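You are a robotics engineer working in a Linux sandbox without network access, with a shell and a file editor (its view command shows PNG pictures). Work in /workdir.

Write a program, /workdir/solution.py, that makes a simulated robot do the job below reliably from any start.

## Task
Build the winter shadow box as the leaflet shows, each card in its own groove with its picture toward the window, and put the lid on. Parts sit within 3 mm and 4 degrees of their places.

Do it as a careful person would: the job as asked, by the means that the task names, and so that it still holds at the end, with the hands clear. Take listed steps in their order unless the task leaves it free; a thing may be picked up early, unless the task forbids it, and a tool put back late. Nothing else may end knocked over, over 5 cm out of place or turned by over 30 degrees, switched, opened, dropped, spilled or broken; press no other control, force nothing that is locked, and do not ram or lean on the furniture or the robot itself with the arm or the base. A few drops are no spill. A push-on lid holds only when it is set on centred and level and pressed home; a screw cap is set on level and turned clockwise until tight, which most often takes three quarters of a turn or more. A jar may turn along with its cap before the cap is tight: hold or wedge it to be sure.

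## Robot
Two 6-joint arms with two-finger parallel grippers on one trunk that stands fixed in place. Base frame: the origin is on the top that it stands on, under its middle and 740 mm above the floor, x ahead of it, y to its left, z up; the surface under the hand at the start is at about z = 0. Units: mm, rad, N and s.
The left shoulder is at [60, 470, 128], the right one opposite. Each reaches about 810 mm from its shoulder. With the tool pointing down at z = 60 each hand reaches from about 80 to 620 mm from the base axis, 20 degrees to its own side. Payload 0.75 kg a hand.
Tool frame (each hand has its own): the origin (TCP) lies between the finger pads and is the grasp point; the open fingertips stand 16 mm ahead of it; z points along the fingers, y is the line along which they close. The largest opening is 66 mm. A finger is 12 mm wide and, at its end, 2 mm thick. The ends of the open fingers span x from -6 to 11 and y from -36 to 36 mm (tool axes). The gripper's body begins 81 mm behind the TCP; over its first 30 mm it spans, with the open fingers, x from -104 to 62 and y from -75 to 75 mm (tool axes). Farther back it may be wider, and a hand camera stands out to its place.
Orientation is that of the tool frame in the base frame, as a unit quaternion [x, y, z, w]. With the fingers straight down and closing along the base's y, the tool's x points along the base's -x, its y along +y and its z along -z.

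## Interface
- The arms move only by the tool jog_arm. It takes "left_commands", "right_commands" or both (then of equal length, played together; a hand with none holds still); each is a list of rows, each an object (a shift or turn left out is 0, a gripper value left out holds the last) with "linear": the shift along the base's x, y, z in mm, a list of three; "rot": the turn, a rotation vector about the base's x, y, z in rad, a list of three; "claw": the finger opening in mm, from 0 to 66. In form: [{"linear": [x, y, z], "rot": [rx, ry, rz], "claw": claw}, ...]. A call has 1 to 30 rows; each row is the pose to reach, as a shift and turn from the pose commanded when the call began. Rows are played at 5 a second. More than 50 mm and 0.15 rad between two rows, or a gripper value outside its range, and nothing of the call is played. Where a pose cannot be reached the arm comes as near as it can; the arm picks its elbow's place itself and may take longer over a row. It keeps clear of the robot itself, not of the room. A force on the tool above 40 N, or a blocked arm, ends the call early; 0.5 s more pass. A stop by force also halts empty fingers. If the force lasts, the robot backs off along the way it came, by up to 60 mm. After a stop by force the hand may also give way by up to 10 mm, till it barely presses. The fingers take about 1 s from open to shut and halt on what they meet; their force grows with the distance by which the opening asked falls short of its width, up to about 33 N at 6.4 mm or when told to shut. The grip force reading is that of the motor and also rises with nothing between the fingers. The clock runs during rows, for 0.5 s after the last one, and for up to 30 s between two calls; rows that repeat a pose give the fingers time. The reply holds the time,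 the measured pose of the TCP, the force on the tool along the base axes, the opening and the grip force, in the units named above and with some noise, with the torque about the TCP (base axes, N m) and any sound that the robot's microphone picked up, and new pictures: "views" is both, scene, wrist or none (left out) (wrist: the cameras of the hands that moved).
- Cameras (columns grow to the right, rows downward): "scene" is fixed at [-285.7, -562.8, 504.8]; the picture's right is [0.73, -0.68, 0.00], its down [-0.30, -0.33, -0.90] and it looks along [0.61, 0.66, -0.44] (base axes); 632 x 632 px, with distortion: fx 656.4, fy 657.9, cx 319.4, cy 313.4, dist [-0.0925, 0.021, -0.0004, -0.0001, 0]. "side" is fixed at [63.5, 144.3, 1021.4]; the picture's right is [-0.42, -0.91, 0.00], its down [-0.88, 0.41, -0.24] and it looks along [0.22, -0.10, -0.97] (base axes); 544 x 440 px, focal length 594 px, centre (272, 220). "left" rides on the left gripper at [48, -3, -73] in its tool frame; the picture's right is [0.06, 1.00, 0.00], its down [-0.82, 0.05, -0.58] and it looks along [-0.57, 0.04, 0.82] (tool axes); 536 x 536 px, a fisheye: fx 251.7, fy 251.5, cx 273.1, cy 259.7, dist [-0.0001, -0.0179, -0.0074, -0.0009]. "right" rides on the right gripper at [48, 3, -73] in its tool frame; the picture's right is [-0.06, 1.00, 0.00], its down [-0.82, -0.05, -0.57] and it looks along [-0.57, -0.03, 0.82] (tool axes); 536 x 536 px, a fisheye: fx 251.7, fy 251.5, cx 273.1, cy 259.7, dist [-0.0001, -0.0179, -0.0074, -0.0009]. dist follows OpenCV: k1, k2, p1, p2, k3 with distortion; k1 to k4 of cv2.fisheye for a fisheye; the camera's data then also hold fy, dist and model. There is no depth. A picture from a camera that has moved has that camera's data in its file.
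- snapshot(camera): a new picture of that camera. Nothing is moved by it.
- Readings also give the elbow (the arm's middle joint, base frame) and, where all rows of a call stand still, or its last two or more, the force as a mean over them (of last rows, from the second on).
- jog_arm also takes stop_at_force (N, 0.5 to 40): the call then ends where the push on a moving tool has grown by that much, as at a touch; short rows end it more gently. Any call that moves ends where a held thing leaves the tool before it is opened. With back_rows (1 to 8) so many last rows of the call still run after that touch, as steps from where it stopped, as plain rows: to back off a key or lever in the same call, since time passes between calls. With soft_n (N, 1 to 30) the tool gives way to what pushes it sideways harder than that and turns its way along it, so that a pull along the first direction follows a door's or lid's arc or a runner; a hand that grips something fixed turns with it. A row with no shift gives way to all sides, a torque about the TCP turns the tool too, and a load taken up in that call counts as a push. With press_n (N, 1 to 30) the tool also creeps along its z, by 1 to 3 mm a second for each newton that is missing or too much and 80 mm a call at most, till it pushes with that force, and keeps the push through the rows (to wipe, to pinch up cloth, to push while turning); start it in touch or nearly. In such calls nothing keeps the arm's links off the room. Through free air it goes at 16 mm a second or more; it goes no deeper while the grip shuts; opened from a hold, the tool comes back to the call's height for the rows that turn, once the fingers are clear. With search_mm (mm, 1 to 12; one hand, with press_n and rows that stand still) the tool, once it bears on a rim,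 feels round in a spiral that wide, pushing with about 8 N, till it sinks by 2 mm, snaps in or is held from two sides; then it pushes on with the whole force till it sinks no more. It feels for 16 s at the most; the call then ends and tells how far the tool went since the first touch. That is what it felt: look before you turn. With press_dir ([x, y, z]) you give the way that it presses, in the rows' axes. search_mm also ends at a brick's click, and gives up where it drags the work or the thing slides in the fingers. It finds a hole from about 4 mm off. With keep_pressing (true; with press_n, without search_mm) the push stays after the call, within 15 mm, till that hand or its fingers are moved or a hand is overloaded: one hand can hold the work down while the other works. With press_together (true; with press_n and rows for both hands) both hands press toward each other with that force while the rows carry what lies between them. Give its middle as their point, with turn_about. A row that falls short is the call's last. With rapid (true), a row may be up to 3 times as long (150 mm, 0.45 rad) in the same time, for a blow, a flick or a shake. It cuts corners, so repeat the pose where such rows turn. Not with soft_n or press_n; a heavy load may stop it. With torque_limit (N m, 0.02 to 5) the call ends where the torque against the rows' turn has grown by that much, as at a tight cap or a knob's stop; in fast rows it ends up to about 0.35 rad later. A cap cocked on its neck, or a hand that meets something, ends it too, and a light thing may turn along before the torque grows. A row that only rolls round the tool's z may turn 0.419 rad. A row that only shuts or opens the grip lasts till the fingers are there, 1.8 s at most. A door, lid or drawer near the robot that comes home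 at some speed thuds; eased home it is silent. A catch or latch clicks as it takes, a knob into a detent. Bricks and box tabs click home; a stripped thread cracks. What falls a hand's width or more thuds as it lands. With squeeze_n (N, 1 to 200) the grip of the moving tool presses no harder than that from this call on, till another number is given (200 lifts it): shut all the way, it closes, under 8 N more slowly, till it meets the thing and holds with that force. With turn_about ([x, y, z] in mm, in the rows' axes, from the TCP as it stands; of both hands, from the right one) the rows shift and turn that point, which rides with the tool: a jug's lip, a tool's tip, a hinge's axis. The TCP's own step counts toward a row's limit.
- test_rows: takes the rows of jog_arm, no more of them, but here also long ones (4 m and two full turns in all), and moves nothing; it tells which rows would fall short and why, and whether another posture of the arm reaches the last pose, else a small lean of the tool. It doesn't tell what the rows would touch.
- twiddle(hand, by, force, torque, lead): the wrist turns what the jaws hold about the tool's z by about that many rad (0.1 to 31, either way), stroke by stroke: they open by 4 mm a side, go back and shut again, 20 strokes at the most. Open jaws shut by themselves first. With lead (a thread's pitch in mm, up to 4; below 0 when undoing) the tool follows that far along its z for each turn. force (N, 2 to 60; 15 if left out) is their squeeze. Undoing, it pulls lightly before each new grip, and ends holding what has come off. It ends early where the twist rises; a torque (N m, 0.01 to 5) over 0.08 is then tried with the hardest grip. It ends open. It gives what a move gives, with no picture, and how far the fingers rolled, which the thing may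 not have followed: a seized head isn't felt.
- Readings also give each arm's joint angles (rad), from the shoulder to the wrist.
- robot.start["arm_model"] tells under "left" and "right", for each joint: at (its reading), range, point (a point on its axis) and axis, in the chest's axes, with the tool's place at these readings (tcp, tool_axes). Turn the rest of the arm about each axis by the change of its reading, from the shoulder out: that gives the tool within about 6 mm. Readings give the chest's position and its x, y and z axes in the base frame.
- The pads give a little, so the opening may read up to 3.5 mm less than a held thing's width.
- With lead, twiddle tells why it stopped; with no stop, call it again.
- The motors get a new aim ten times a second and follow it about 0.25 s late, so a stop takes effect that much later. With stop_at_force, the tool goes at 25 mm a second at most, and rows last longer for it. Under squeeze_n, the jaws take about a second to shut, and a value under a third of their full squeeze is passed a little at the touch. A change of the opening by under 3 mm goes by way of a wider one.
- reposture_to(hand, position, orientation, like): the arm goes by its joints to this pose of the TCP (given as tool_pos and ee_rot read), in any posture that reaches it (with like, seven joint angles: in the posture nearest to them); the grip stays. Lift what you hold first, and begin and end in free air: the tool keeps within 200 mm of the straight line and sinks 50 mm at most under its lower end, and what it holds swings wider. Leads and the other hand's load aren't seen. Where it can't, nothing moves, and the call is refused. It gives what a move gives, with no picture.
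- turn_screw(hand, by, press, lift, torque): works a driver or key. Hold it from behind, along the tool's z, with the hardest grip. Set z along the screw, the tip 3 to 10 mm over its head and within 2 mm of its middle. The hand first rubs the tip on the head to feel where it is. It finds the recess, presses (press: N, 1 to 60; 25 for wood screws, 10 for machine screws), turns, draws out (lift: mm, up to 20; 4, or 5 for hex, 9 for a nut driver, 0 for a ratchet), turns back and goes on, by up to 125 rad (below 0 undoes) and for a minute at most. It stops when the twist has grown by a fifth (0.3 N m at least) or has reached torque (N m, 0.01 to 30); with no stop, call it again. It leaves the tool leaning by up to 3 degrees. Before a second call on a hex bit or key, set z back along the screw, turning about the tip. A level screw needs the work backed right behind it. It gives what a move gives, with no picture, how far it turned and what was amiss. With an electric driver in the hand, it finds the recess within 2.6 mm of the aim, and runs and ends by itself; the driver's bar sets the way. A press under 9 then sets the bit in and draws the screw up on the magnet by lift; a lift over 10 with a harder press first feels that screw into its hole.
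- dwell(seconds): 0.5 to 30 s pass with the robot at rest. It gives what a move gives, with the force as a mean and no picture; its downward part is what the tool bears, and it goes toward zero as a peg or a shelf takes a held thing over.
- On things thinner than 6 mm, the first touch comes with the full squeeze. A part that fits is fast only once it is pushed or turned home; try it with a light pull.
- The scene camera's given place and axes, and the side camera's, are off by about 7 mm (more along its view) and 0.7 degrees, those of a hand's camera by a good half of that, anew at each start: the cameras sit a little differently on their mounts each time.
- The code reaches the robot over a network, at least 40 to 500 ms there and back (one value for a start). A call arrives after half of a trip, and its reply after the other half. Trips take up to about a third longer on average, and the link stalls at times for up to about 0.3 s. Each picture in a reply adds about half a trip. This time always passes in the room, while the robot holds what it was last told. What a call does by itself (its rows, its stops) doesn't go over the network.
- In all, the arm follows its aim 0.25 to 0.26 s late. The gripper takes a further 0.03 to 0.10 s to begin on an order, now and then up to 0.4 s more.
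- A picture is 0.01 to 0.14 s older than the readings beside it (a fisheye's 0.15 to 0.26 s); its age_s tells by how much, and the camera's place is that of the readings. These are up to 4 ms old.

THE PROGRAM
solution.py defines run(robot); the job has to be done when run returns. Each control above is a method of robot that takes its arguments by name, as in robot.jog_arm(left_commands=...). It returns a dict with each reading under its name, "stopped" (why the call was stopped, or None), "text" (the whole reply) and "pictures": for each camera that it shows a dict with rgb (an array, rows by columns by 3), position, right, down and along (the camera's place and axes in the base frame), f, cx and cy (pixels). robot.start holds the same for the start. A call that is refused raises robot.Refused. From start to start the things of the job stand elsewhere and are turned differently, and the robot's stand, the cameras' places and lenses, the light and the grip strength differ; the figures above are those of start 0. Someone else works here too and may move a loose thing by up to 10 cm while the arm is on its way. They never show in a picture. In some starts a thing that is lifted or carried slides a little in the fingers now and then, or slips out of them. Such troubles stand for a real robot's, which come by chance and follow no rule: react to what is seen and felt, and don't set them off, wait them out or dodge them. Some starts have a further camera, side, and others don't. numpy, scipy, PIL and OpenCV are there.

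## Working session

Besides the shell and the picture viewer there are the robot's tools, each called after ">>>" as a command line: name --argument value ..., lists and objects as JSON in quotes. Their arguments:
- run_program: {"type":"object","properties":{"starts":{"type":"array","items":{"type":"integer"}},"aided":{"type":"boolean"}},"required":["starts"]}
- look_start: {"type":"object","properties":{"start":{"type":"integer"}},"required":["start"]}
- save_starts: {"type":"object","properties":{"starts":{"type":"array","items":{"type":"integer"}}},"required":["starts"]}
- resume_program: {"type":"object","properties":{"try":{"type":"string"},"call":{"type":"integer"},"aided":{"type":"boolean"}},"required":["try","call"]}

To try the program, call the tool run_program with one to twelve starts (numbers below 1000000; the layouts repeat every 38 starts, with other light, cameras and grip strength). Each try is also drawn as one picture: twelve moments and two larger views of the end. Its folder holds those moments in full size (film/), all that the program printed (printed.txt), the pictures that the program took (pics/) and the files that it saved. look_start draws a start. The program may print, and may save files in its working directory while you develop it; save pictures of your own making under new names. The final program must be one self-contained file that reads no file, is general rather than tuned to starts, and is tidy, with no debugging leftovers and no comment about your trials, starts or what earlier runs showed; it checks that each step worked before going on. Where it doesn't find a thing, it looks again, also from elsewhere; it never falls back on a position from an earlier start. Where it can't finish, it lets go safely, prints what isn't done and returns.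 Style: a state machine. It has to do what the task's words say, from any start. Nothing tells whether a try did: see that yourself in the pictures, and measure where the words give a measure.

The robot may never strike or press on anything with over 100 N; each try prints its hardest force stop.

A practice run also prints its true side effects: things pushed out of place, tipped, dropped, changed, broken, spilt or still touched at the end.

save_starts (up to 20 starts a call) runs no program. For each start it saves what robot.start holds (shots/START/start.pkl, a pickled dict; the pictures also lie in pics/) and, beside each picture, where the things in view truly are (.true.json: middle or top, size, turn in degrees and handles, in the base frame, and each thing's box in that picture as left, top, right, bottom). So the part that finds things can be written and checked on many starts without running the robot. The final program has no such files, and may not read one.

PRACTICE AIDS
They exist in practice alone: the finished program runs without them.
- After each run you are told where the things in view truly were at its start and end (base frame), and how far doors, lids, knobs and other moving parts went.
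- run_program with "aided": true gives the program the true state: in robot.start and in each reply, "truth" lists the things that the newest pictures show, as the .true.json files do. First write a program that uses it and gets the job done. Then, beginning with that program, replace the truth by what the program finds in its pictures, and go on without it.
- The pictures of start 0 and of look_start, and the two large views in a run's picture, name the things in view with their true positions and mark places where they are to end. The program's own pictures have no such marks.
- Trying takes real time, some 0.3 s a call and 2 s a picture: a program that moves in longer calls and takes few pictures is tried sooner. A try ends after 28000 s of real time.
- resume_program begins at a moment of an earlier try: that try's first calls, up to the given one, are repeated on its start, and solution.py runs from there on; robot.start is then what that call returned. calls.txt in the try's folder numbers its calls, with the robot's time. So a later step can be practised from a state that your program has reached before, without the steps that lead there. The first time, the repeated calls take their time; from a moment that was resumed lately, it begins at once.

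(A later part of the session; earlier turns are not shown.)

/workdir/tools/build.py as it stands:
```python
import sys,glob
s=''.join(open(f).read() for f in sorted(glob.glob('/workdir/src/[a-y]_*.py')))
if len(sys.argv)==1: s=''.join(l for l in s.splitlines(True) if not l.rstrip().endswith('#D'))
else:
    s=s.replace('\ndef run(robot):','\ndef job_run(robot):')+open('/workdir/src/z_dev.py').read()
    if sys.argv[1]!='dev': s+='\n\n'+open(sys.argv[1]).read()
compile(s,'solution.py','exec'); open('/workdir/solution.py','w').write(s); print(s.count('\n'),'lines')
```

```bash
cd /workdir && python3 tools/build.py && grep -nE '#D|dev_|traceback|shout|truth|open\(|pickle|imwrite' solution.py; grep -n 'print(' solution.py; python3 -m pyflakes solution.py 2>&1 | head; sed -n 700,1400p solution.py
```

```text
2103 lines
1529:        print(f"setback: {trouble}")
2091:        print("Not done: " + ", ".join(undone) if undone else "The shadow box is built and closed.")
python3.13: No module named pyflakes
        miss, S = to_six(inv(T) @ fit.pose), S + variances((slid, slid, 0.01 * slid), (0, 0, 0.4 * slid))
        return miss @ np.linalg.solve(np.eye(6) + fit.information @ S, fit.information @ miss)

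    def place(self, arm, thing, fit):
        """Takes in a thing that was found anew."""
        seen = arm.camera() @ fit.pose
        floor = min(thing.floors, key=lambda floor: abs(floor - seen[2, 3]))
        thing.pose = standing(*seen[:2, 3], yaw_of(seen), floor - 0.5)
        self.enter(thing, self.ON_TABLE + (floor > 0) * variances(3, 2))
        self.learn(arm, thing, fit)

    def learn(self, arm, thing, fit):
        done = np.zeros(len(self.covariance))
        for _ in range(3):
            T, H, S = self.expect(arm, thing)
            gain = self.covariance @ H.T @ np.linalg.solve(np.eye(6) + fit.information @ S, fit.information)
            step = gain @ (to_six(inv(T) @ fit.pose) + H @ done) - done
            done += step
            for key, slot in self.slots.items():
                if key in self.errors:
                    self.errors[key] += step[slot]
                elif key.pose is not None:
                    key.pose = key.pose @ from_six(step[slot])
        self.covariance -= gain @ H @ self.covariance
        self.covariance = (self.covariance + self.covariance.T) / 2
        thing.modes = fit.modes


# ------------------------------------------------------------------ the arms

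class Trouble(Exception):
    """A step did not work out."""


class Stopped(Trouble):
    """The robot ended a move early."""


class Stuck(Trouble):
    """Trying again would not help."""


class Arm:
    """Moves one hand to true poses. It leads each soft joint by its sag and its friction."""

    SAG = np.array([0, 22, 8.8, 29, 27, 0]) * 1e-3
    DRAG = np.array([2, 8, 5, 2.3, 2.8, 2.2]) * 1e-3
    JERK = 2e-3
    TEAMS = [[j for j in range(6) if n >> j & 1] for n in range(1, 64)]

    def __init__(self, robot, side, belief):
        self.robot, self.side, self.belief = robot, side, belief
        start = robot.start
        chest = pose(start["chest position"], np.array(start["chest axes"], float).T)
        self.chain = Chain(start["arm_model"][side], chest)
        belief.enter_arm(side)
        self.q = np.array(start[side + "_joint angles"])[JOINTS]
        self.read(start)
        self.trim = np.zeros((2, 6))
        self.aim = self.q + self.lead(self.q, np.zeros(6, int))
        self.command = self.chain.forward(self.aim)
        self.mount = inv(self.read_pose) @ Picture(start["pictures"][side]).read_pose
        self.load, self.in_step = None, False

    def read(self, reply):
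        axes = Rotation.from_quat(reply[self.side + "_ee_rot"]).as_matrix()
        self.read_pose = pose(reply[self.side + "_tool_pos"], axes)
        coarse = np.array(reply[self.side + "_joint angles"])[JOINTS]
        fine = self.chain.inverse(self.read_pose, coarse)
        q = coarse if fine is None else fine
        self.belief.arm_moved(self.side, np.linalg.norm(q - self.q))
        self.q, self.width = q, reply[self.side + "_width"]

    def wake(self):
        """Makes a small move to a given pose, after which the commanded pose is known."""
        for step in ((0, 0, 10), (0, 0, -10), (15, 0, -25), (0, 20, -25), (0, -20, -25)):
            goal = pose(step) @ self.read_pose
            try:
                reply = self.robot.reposture_to(hand=self.side, position=goal[:3, 3].tolist(),
                                                orientation=Rotation.from_matrix(goal[:3, :3]).as_quat().tolist())
            except self.robot.Refused:
                continue
            self.read(reply)
            self.command = self.read_pose if reply["stopped"] else goal
            self.aim, self.in_step = self.chain.inverse(self.command, self.q), not reply["stopped"]
            return

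    def tool(self, q=None):
        offsets, hand = self.belief.offsets(self.side)
        return self.chain.forward((self.q if q is None else q) + offsets) @ hand

    def camera(self):
        return self.tool() @ self.mount

    def solve(self, T, seed=None):
        """Joint readings at which the hand truly is at T, or None."""
        offsets, hand = self.belief.offsets(self.side)
        q = self.chain.inverse(T @ inv(hand), None if seed is None else seed + offsets)
        return None if q is None else q - offsets

    def room(self, T):
        q = self.solve(T)
        return -1.0 if q is None else self.chain.room(q)

    def jog(self, rows, **options):
        try:
            reply = self.robot.jog_arm(**{self.side + "_commands": rows}, **options)
        except self.robot.Refused as refusal:
            raise Trouble(f"a move was refused: {refusal}") from None
        self.read(reply)
        return reply

    def snapshot(self):
        return Picture(self.jog([{"linear": [0, 0, 0]}], views="wrist")["pictures"][self.side])

    def picture(self):
        pic = self.snapshot()
        pic.leave_out([apply(inv(self.mount), corners) for corners in gripper_outlines(self.width)])
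        return pic

    def play(self, aims, claw=None, **options):
        """Sends joint aims as rows; rows are put in between where two lie far apart."""
        poses, last = [], self.command
        opening = {} if claw is None else {"claw": float(claw)}
        for T in map(self.chain.forward, aims):
            step = gap(last, T)
            count = int(max(np.linalg.norm(step[:3]) / 45, np.linalg.norm(step[3:]) / 0.14)) + 1
            poses += [between(last, T, (k + 1) / count) for k in range(count)]
            last = T
        for first in range(0, len(poses), 30):
            part = poses[first:first + 30]
            steps = [gap(self.command, T).tolist() for T in part]
            rows = [{"linear": step[:3], "rot": step[3:], **opening} for step in steps]
            reply = self.jog(rows, **options)
            if reply["stopped"]:
                self.command, self.aim, self.in_step = self.read_pose, self.q.copy(), False
                raise Stopped(reply["stopped"])
            self.command = part[-1]
        self.aim = np.array(aims[-1])

    def lead(self, q, heading):
        """How far the aims must lie beyond the joints while these turn the given ways."""
        burden = self.chain.burden(q)
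        drag = self.DRAG + 0.01 * SHOULDER * np.abs(burden)
        trim = np.where(heading, self.trim[(heading + 1) // 2, range(6)], self.trim.mean(0))
        return heading * drag - self.SAG * burden + trim

    def follow(self, path, claw=None, learn=True, **options):
        """Takes the joints through the readings in path; a joint that need not turn keeps its aim."""
        start, turning_point, heading, aims = self.q.copy(), self.q.copy(), np.zeros(6, int), []
        for q in path:
            moving = np.abs(q - turning_point) > 0.0005
            heading[moving], turning_point[moving] = np.sign(q - turning_point)[moving], q[moving]
            aims.append(np.where(heading, q, start) + self.lead(q, heading))
        self.play(aims + [aims[-1]], claw, **options)
        if learn:
            short, stuck = path[-1] - self.q, np.abs(self.q - start) < 0.0008
            change = np.where(stuck, 0.5 * short + 0.001 * heading, 0.35 * short) * np.abs(heading)
            self.trim[(heading + 1) // 2, range(6)] += change
            self.trim = np.clip(self.trim, -0.012, 0.012)

    def line(self, goals, pace=12.0):
        """Joint readings along straight lines through the goals, pace mm a row."""
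        path, last = [self.q], self.tool()
        for goal in goals:
            step = gap(last, goal)
            count = int(max(np.linalg.norm(step[:3]), 300 * np.linalg.norm(step[3:])) / pace) + 1
            for k in range(count):
                q = self.solve(between(last, goal, (k + 1) / count), path[-1])
                if q is None or self.chain.room(q) < 0:
                    raise Trouble(f"the {self.side} arm cannot reach")
                path.append(q)
            last = goal
        return path[1:]

    def go(self, *goals, pace=12.0, **options):
        self.follow(self.line(goals, pace), **options)

    def levers(self, frame):
        """Shift and turn of a frame that rides on the tool, in its own axes, per turn of each joint."""
        tool, J = self.chain.jacobian(self.q + self.belief.offsets(self.side)[0])
        return adjoint(inv(self.tool() @ frame) @ pose(tool[:3, 3])) @ J

    def miss(self, goal, frame):
        """What is left to go until a frame that rides on the tool is at goal: mm and degrees in its axes."""
        return to_six(inv(self.tool() @ frame) @ goal) / [1, 1, 1, DEG, DEG, DEG]

    def nudge(self, miss, frame, tolerance, **options):
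        """Makes up for a small miss with as few joints as will do, since each joint moves in jerks."""
        J = self.levers(frame) / np.array([1, 1, 1, DEG, DEG, DEG])[:, None] / np.array(tolerance)[:, None]
        wanted, choices = miss / tolerance, []
        for team in self.TEAMS:
            step = np.zeros(6)
            step[team] = np.linalg.solve(J[:, team].T @ J[:, team] + 1e3 * np.eye(len(team)), J[:, team].T @ wanted)
            left = np.maximum(np.abs(wanted - J @ step) - 0.4, 0)
            choices.append((20 * left @ left + ((self.JERK * J[:, team]) ** 2).sum(), step))
        step = min(choices, key=lambda choice: choice[0])[1]
        count = int(np.abs(step).max() / 0.008) + 2
        self.follow(np.linspace(self.q, self.q + step, count + 1)[1:], **options)

    def settle(self, goal, frame, tolerance, tries=12):
        """Corrects until a frame that rides on the tool is within tolerance of goal."""
        for n in range(tries + 1):
            miss = self.miss(goal, frame)
            if (np.abs(miss) <= np.multiply(tolerance, 1 + 0.1 * max(n - 6, 0))).all():
                return True
            if n < tries:
                self.nudge(miss, frame, tolerance)
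        return False

    def grip(self, opening, **options):
        self.play([self.aim] * 3, opening, **options)


# ------------------------------------------------------------------ finding things and keeping clear of them

FINGER_BALLS = np.array([(3, s * y, z, r) for s in (-1, 1) for y, z, r in ((1, 10, 7), (6, -15, 15))]
                        + [(x, s * 14, -50, 19) for s in (-1, 1) for x in (-16, 11)], float)
BODY_BALLS = np.array([(x, y, -98, 24) for x in (-20, 8) for y in (-56, -20, 20, 56)]
                      + [(53, 0, -86, 18), (-60, 0, -115, 30), (-92, 0, -118, 34)]
                      + [(0, 0, -150, 48), (0, 0, -200, 45)], float)
POST = [(pose(), ((-45, -45, 0), (45, 45, 100))), (pose(100 * Z) @ turn(-18 * DEG * Y), ((-25, -25, 0), (25, 25, 600)))]
GOOD_FIT, FAIR_FIT, POOR_FIT, WEAK_FIT = 0.64, 0.5, 0.45, 0.3


def hand_axes(heading, tilt=0.0, lean=0.0):
    """Fingers down and tilted toward heading, the camera on the side away from it; lean is across that."""
    return turn(heading * Z) @ turn(-tilt * Y) @ turn(lean * X) @ turn(np.pi * Y)


def arm_balls(arm, q, width, load=None):
    """Middles and radii of balls that cover the fingers (tips first), the hand, its load and the forearm."""
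    balls = np.vstack([FINGER_BALLS + np.outer(np.sign(FINGER_BALLS[:, 1]), (0, width / 2, 0, 0)), BODY_BALLS])
    if load is not None:
        balls = np.vstack([balls, np.c_[apply(load.pose, load.outline), np.ones(len(load.outline))]])
    T = arm.tool(q)
    elbow = apply(arm.chain.links(q)[3], arm.chain.points[2])
    forearm = np.linspace(apply(T, (0, 0, -WRIST)), elbow, 5)[1:]
    return np.c_[np.vstack([apply(T, balls[:, :3]), forearm]), np.r_[balls[:, 3], [40] * 4]]


def distance_apart(balls, others):
    return (np.linalg.norm(balls[:, None, :3] - others[:, :3], axis=2) - balls[:, None, 3] - others[:, 3]).min()


def distance_to_boxes(balls, boxes):
    distances = []
    for frame, (low, high) in boxes:
        local = apply(inv(frame), balls[:, :3])
        outside = np.maximum(np.subtract(low, local), np.subtract(local, high))
        distances.append(np.linalg.norm(np.maximum(outside, 0), axis=1) + np.minimum(outside.max(1), 0) - balls[:, 3])
    return np.min(distances)


class Room:
    """The two arms, and the things as far as they have been found."""

    def __init__(self, robot):
        self.belief = Belief()
        self.arms = {side: Arm(robot, side, self.belief) for side in ("left", "right")}
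        self.case = Thing("case", case_shape(), (74, 53, RIM), ["rim"])
        self.racks = [Thing("rack", rack_shape([True] * 4), (*RACK[:2], 114), ["top", "block"]) for _ in range(2)]
        self.lid = Thing("lid", lid_shape(), (*LID[:2], KNOB[1]), ["plate"])
        self.things = [self.case, *self.racks, self.lid]

    def other(self, arm):
        return self.arms["right" if arm.side == "left" else "left"]

    # ---- clearance

    def obstacles(self):
        """Boxes round the post, the table, the things, and the leaflet that leans back behind them."""
        found = [t for t in self.things if t.pose is not None]
        boxes = [*POST, (pose(), ((-2000, -2000, -500), (2000, 2000, 0 if len(found) == len(self.things) else 150)))]
        boxes += [(t.pose, ((-t.size[0], -t.size[1], 0), t.size)) for t in found]
        corners = [apply(t.pose, grid((-1, 1), (-1, 1), [0]) * t.size) for t in found if t is not self.lid]
        corners = np.vstack([[400, 0, 0], *corners])
        foot = pose((corners[:, 0].max() + 12, corners[:, 1].min() - 20, 0))
        return boxes + [(foot @ turn(31 * DEG * Y), ((0, 0, 0), (2000, 2000, 335)))]

    def clearance(self, arm, q, obstacles=None):
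        balls = arm_balls(arm, q, arm.width, arm.load)
        other = self.other(arm)
        return min(distance_apart(balls, arm_balls(other, other.q, other.width, other.load)) - 10,
                   distance_to_boxes(balls, obstacles or self.obstacles()))

    def route(self, arm, start, goal, depth=3):
        """Joint readings from start to goal, lifted over whatever is in the way; None if that does not do."""
        obstacles = self.obstacles()
        count = int(np.abs((goal - start) * [16, 16, 14, 9, 9, 8]).max()) + 1
        path = np.linspace(start, goal, count + 1)
        clear = np.array([self.clearance(arm, q, obstacles) for q in path])
        wanted = np.minimum(np.interp(np.arange(count + 1), [0, 2, max(count - 2, 2.1), max(count, 2.2)],
                                      [clear[0] - 3, 18, 18, clear[-1] - 3]), 18)
        worst = (clear - wanted).argmin()
        if clear[worst] >= wanted[worst] or worst in (0, count):
            return list(path[1:])
        if depth == 0:
            return list(path[1:]) if clear[worst] >= min(4, clear[0] - 3, clear[-1] - 3) else None
        nudges = [(0, -a, b, 0, -c, 0) for a in (0.06, 0.15, 0.3) for b in (-0.1, 0, 0.1, 0.25) for c in (0, 0.2)]
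< truncated lines 305-401 >
...est = fit
            if worth(best) > GOOD_FIT:
                break
        return best

    def track(self, arm, thing, pic, slid=1.0):
        """Measures a thing at its last place; None if it does not show there."""
        fit = self.match(arm, thing, pic, slid)
        self.belief.loosen(thing, 0.1, 0.03)
        moved = np.linalg.norm(gap(thing.pose, arm.camera() @ fit.pose)[:2])
        sudden = self.belief.surprise(arm, thing, fit) > 25
        if fit.score < (FAIR_FIT if sudden else 0.4) or sudden and moved > 15:
            return None
        if sudden:
            self.belief.loosen(thing, 3 + moved, 1 + 0.5 * moved)
        self.belief.learn(arm, thing, fit)
        return fit

    def measure(self, arm, thing, pic):
        """Tracks a thing; one that is not there counts as lost."""
        fit = self.track(arm, thing, pic)
        if fit is None:
            raise thing.lost()
        return fit

    def put(self, thing, T):
        """Takes in a thing at the pose at which a hand has it."""
        thing.pose = T
        self.belief.enter(thing, variances(3, 1.5))

    def search(self, arm, pic, thing, centre, radius):
        """The best fit of a thing anywhere within radius of centre, or None."""
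        camera, fits = arm.camera(), []
        before = thing.last if thing.pose is None else thing.pose
        for level, floor in product(thing.levels(), thing.floors):
            pivot = pose((0, 0, level[0].a[2]))
            for _, place in sweep(pic, raised(camera, -floor), level, centre, radius, np.arange(0, 180, 4) * DEG):
                place = raised(place, floor)
                beneath = [t.size[2] for t in self.things
                           if t is not thing and t.pose is not None and np.linalg.norm(gap(t.pose, place)[:2]) < 90]
                if abs(max(beneath, default=0) - floor) > 10:
                    continue
                H = adjoint(inv(pivot)) @ self.belief.sensitivity(arm, place)
                unsure = np.sqrt(np.diag(H @ self.belief.covariance @ H.T))
                tilt = np.hypot(unsure[3:5] / DEG, 0.8)
                information = spread((3, 3, np.hypot(unsure[2], 2)), (*tilt, 2), about=pivot[:3, 3])
                for T in (place, place @ turn(np.pi * Z)):
                    if before is None or T[:3, 0] @ before[:3, 0] > 0:
                        fits.append(best_fit(pic, thing.shape, inv(camera) @ T, 0 * thing.modes, information,
                                             self.blockers(arm, thing)))
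        return max(fits, key=lambda fit: fit.score, default=None)

    def view_pose(self, arm, thing, distance, headings=None, aside=(0, 0)):
        """A pose from which the arm's camera sees the thing, or None."""
        point = apply(thing.pose, (*aside, 0.7 * thing.size[2]))
        now = yaw_of(arm.tool()) + np.pi
        if headings is None:
            headings = sorted(yaw_of(thing.pose) + np.pi / 2 * np.arange(4), key=lambda h: -np.cos(h - now))
        goals = (self.vantage(arm, point, scale * distance, headings) for scale in (1, 1.25, 1.6))
        return next((goal for goal in goals if goal is not None), None)

    def viewer(self, thing, distance, first):
        """The arm that can look at the thing, first if that can; the other is parked."""
        arm = first if self.view_pose(first, thing, distance) is not None else self.other(first)
        self.park(self.other(arm))
        return arm

    def view(self, arm, thing, distance, headings=None, aside=(0, 0)):
        """Takes the arm's camera to where it sees the thing, and a picture from there."""
        goal = self.view_pose(arm, thing, distance, headings, aside)
        if goal is None:
            raise Trouble(f"the {arm.side} arm cannot get a view of the {thing.name}")
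        self.travel(arm, goal)
        return arm.picture()

    def load_seen(self, arm, pic, holder):
        """The fit, in the base frame, of what a hand holds; it may have swivelled between the pads."""
        load, hand = holder.load, inv(arm.camera()) @ holder.tool()
        lever, blockers = adjoint(load.pose), self.blockers(arm, load)
        information = lever.T @ spread(*load.play, about=PAD) @ lever
        starts = {angle: hand @ about(PAD, angle * DEG * Y) @ load.pose for angle in (0, 7, -7, 14, -14, 21, -21, 28)}
        fits = {angle: best_fit(pic, load.shape, T, np.zeros(0), information, blockers) for angle, T in starts.items()}
        fit = fits[max(fits, key=lambda angle: fits[angle].score - 0.002 * abs(angle))]
        return fit._replace(pose=arm.camera() @ fit.pose)

    def discover(self, arm, pic, thing, centre, radius):
        """Looks for a thing in the picture, and keeps the find only if a closer look bears it out."""
        fit = self.search(arm, pic, thing, centre, radius)
        if fit is None or not convincing(thing, fit):
            return False
        memory = self.belief.remember()
        self.belief.place(arm, thing, fit)
        try:
            if self.track(arm, thing, self.view(arm, thing, 230), 3.0):
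                return True
        except Stopped:
            raise
        except Trouble:
            pass
        self.belief.recall(memory, thing)
        return False

    def scan(self, arm, spots, wanted):
        """Looks down at one spot after another until the wanted things are found."""
        for spot in spots:
            again = True
            while again and any(t.pose is None for t in wanted):
                out = -np.pi / 2 if arm.side == "left" else np.pi / 2
                goal = self.vantage(arm, np.array([*spot, 60.0]), 340, (out, 0.6 * out, 0))
                if goal is None:
                    break
                self.travel(arm, goal)
                pic, q, again = arm.picture(), arm.q.copy(), False
                for thing in wanted:
                    if thing.pose is None and not again:
                        again = self.discover(arm, pic, thing, spot, 220)
                        if (arm.q != q).any():
                            break


def convincing(thing, fit):
    matched, shown = fit.support.get("knob", (0, 0))
    return fit.score > 0.56 and (thing.name != "lid" or matched > 0.5 * shown > 0)


# ------------------------------------------------------------------ the cards

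# The leaflet's cards from the back wall to the window, each with the tone of its frame against
# the rack's wood: log brightness, red over green and blue over green.
CARDS = {"foil": (0.14, 0.0, 0.05), "sky": (-0.56, -0.42, 0.66), "mountain": (-0.1, 0.07, 0.62),
         "forest": (-0.6, -0.6, -0.1), "village": (-0.41, 0.68, 0.14), "snowman": (0.2, -0.13, 0.21),
         "tree": (-0.58, 0.18, -0.07), "arch": (-0.11, 0.07, -0.41)}
PAD = np.array([2.7, 0, 12.0])


def tone_misfits(pic, rack, fit):
    """For each slot of a rack seen from the front, how far its card's tone is from each of the leaflet's cards."""
    eye, run = inv(fit.pose)[:3, 3], np.linspace(-55, 55, 23)

    def tone(points, lean=0.0):
        points = np.array(points, float)
        uv = pic.project(apply(fit.pose, points[~hidden(points, eye, rack.shape.boxes)] + lean * Y))
        uv = uv[pic.inside(pic.free, uv)]
        if len(uv) < 6:
            raise Trouble("the cards do not show well enough")
        red, green, blue = np.median(pic.sample(pic.log, uv[None])[0], 0)
        return np.array([(red + green + blue) / 3, red - green, blue - green])

    wood = tone([(x, y, RACK[2]) for x in run for y in (-70, -40, 0, 40)])
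    tones = [tone([(x, y - 1, SLOT_FLOOR + CARD_HEIGHT - 5) for x in run], 0.95 * lean) - wood
             for y, lean in zip(SLOTS, fit.modes)]
    return np.linalg.norm((np.array(tones)[:, None] - list(CARDS.values())) * [0.3, 1, 1], axis=2)


def far_corner(pic, card, end):
    """Follows a card's top edge, seen edge-on, away from the camera to where it ends.

    card is the expected pose in the camera's frame. Gives the least and the most pixels by which
    the end may lie beyond the expected corner, or None where the edge does not show.
    """
    def size(colour):
        return np.sqrt(0.35 * colour.mean(-1) ** 2 + 3 * colour.var(-1))

    shifts = np.arange(-45, 30)
    near, far = apply(card, [(end * CARD_HALF, 0, CARD_HEIGHT), (-end * CARD_HALF, 0, CARD_HEIGHT)])
    line = np.linspace(near, far + 1.5 * (far - near), 201)
    run = np.r_[0, np.cumsum(np.linalg.norm(np.diff(pic.project(line), axis=0), axis=1))]
    points = np.column_stack([np.interp(run[80] + shifts, run, column) for column in line.T])
    pixel = np.linalg.norm(points, axis=1)[:, None] / pic.focal[0]
    uv = np.array([pic.project(points + side * (1 + 2.2 * pixel) * card[:3, 1]) for side in (0, -1, 1)])
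    middle, left, right = pic.sample(pic.log, uv)
    behind, bleed = (left + right) / 2, 2 * ndtr(-1 / (1.15 * pixel))
    own = (middle - bleed * behind) / (1 - bleed)
    contrast = np.minimum(size(middle - behind), np.maximum(size(middle - left), size(middle - right)))
    colour, totals = np.median(own[:8], 0), [0.0]
    for k in range(len(shifts)):
        vote = np.clip((min(contrast[k], 0.16) - size(own[k] - colour) * (1 - bleed[k, 0])) / 0.05, -1, 1)
        colour += 0.15 * max(vote, 0) * (own[k] - colour)
        totals.append(totals[-1] + vote)
        if max(totals) > 8 and totals[-1] < max(totals) - 3:
            break
    ends = shifts[0] + np.nonzero(np.array(totals) > max(totals) - 1.5)[0]
    return np.array([ends.min(), ends.max()]) if max(totals) > 8 else None


def stands(stocked, k):
    """Poses in a rack's frame in which a card from slot k may stand after a fall: in a slot, or leaning on a card."""
    for j in range(max(k - 1, 0), min(k + 2, len(SLOTS))):
        for shift in range(-48, 49, 16):
            if stocked[j]:
                for away in np.sign(k - j) * np.array([25, 38, 51]):
                    yield pose((shift, SLOTS[j] + away, RACK[2])) @ turn(np.arcsin(away / CARD_HEIGHT) * X)
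            else:
                slope = (RACK[2] - SLOT_FLOOR) / (2 * CARD_HALF - abs(shift))
                yield dipped(pose((shift, SLOTS[j], SLOT_FLOOR)), -np.sign(shift), slope / DEG)


def fallen_card(sights, stocked, k):
    """The score and the pose, in its rack's frame, of a card that has fallen back.

    Each sight is a picture, the rack's pose in its camera's frame, and the boxes that may hide the card.
    """
    shape, none, found = card_shape(), np.zeros(0), []
    information = spread((6, 3, 2), (3, 1.5, 1.5))
    for pic, rack, blockers in sights[:2]:
        for T in stands(stocked, k):
            card = inv(rack) @ best_fit(pic, shape, rack @ T, none, information, blockers).pose
            fits = [fit_shape(other, shape, seen @ card, none, (seen @ card, spread(1, 0.5)), blockers=boxes)
                    for other, seen, boxes in sights]
            met, shown = sum((part for fit in fits for part in fit.support.values()), np.zeros(2))
            found.append((met / (shown + 30), card))
    return max(found, key=lambda item: item[0], default=(0, np.eye(4)))


def in_grip(T, ideal):
    """A card's pose in the tool frame once the pads have turned and shifted it into their own plane."""
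    return ideal @ from_six(to_six(inv(ideal) @ T) * [1, 0, 1, 0, 1, 0])


class Load:
    """What a hand holds: its pose in the tool frame, its shape, the box round it, and its play (tool axes).

    For a card, corner is where far_corner finds its end as long as it does not slip: None if that does not
    show, and infinite while the card's pose is too unsure to go on with.
    """

    KINDS = {"card": (card_shape(), CARD_BOX, ((4, 1.5, 4), (0.7, 3.5, 0.6))),
             "lid": (lid_shape(), LID_BOX, ((2, 0.5, 2), (1.2, 3, 1.2)))}

    def __init__(self, kind, T):
        self.shape, box, self.play = self.KINDS[kind]
        self.pose, self.boxes = T, np.array([box], float)
        self.outline = grid(*(np.linspace(a, b, int((b - a) / 40) + 2) for a, b in zip(*box)))
        self.corner = 0.0


# ------------------------------------------------------------------ choosing grips

Grip = namedtuple("Grip", "end tilt offset depth")
Hold = namedtuple("Hold", "arm grip")
TOP_GRIPS = [Grip(end, tilt, offset, 14)
             for tilt, offset in ((0, 32), (10, 25), (15, 20), (20, 20), (-10, 50), (20, 45), (30, 45))
             for end in (1, -1)]
SIDE_GRIPS = [Grip(end, tilt, 57, depth) for tilt, depth in ((75, 27), (65, 22), (55, 18)) for end in (1, -1)]
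HOVER = 36
MEETINGS = grid((10, 25, 0), (20, 100, -60, 180), (280, 360, 200, 420), np.arange(0, 360, 20))


def grip_pose(grip):
    """The tool in the card's frame: its camera at one end of the card, its body tilted toward that end."""
    axes = hand_axes(np.pi if grip.end > 0 else 0, grip.tilt * DEG)
    return pose((grip.end * grip.offset, 0, CARD_HEIGHT - grip.depth)) @ axes @ pose((-PAD[0], 0, -16))


def grip_of(held):
    """The grip in which a card lies at a pose in the tool frame."""
    tool = inv(held)
    end, tip = int(np.sign(tool[0, 0])), apply(tool, (PAD[0], 0, 16))
    return Grip(end, np.arctan2(-end * tool[0, 2], -tool[2, 2]) / DEG, end * tip[0], CARD_HEIGHT - tip[2])


def knob_pose(heading, tilt):
    """The tool in the lid's frame."""
    return pose((0, 0, KNOB[1] - 8)) @ hand_axes(heading, tilt * DEG) @ pose((-PAD[0], 0, -8))


def dipped(card, end, degrees):
    """A card's pose, turned in its plane about the lower corner at one end so that the other corner rises."""
    return card @ about((end * CARD_HALF, 0, 0), end * degrees * DEG * Y)


def canted(lid, corner, height, inward, part):
    """A lid's pose, raised, drawn in from a corner of the case, and tilted down toward it by part of a full cant."""
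    tilt = part * DEG * np.array([-4.5 * corner[1], 3 * corner[0], 0])
    return lid @ pose((*(-inward * corner), height)) @ about((*(corner * WALL_IN), PLUG), tilt)


def backed(tool, distance):
    return tool @ pose((0, 0, -distance))


def fingers_clear(tool, boxes):
    """Whether the half open fingertips at this pose keep clear of the boxes."""
    tips = np.vstack([finger_corners(18, side)[1:4] for side in (-1, 1)])
    points = apply(tool, np.linspace(tips, tips * [1, 0, 1], 5).reshape(-1, 3))
    return distance_to_boxes(np.c_[points, np.full(len(points), 3.0)], boxes) > 0


def hands_apart(*holds):
    """The gap between two hands that hold the same card."""
    hand = np.vstack([FINGER_BALLS, BODY_BALLS])
    return distance_apart(*(np.c_[apply(grip_pose(hold.grip), hand[:, :3]), hand[:, 3]] for hold in holds))


class Planner:
    """Finds grips with which the arms can do a step, for the things as they stand now."""

    def __init__(self, room):
        self.room, self.obstacles = room, room.obstacles()
        self.reached = {}

    def joints(self, arm, tool):
        key = arm.side, tool.tobytes()
        if key not in self.reached:
            self.reached[key] = arm.solve(tool)
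```

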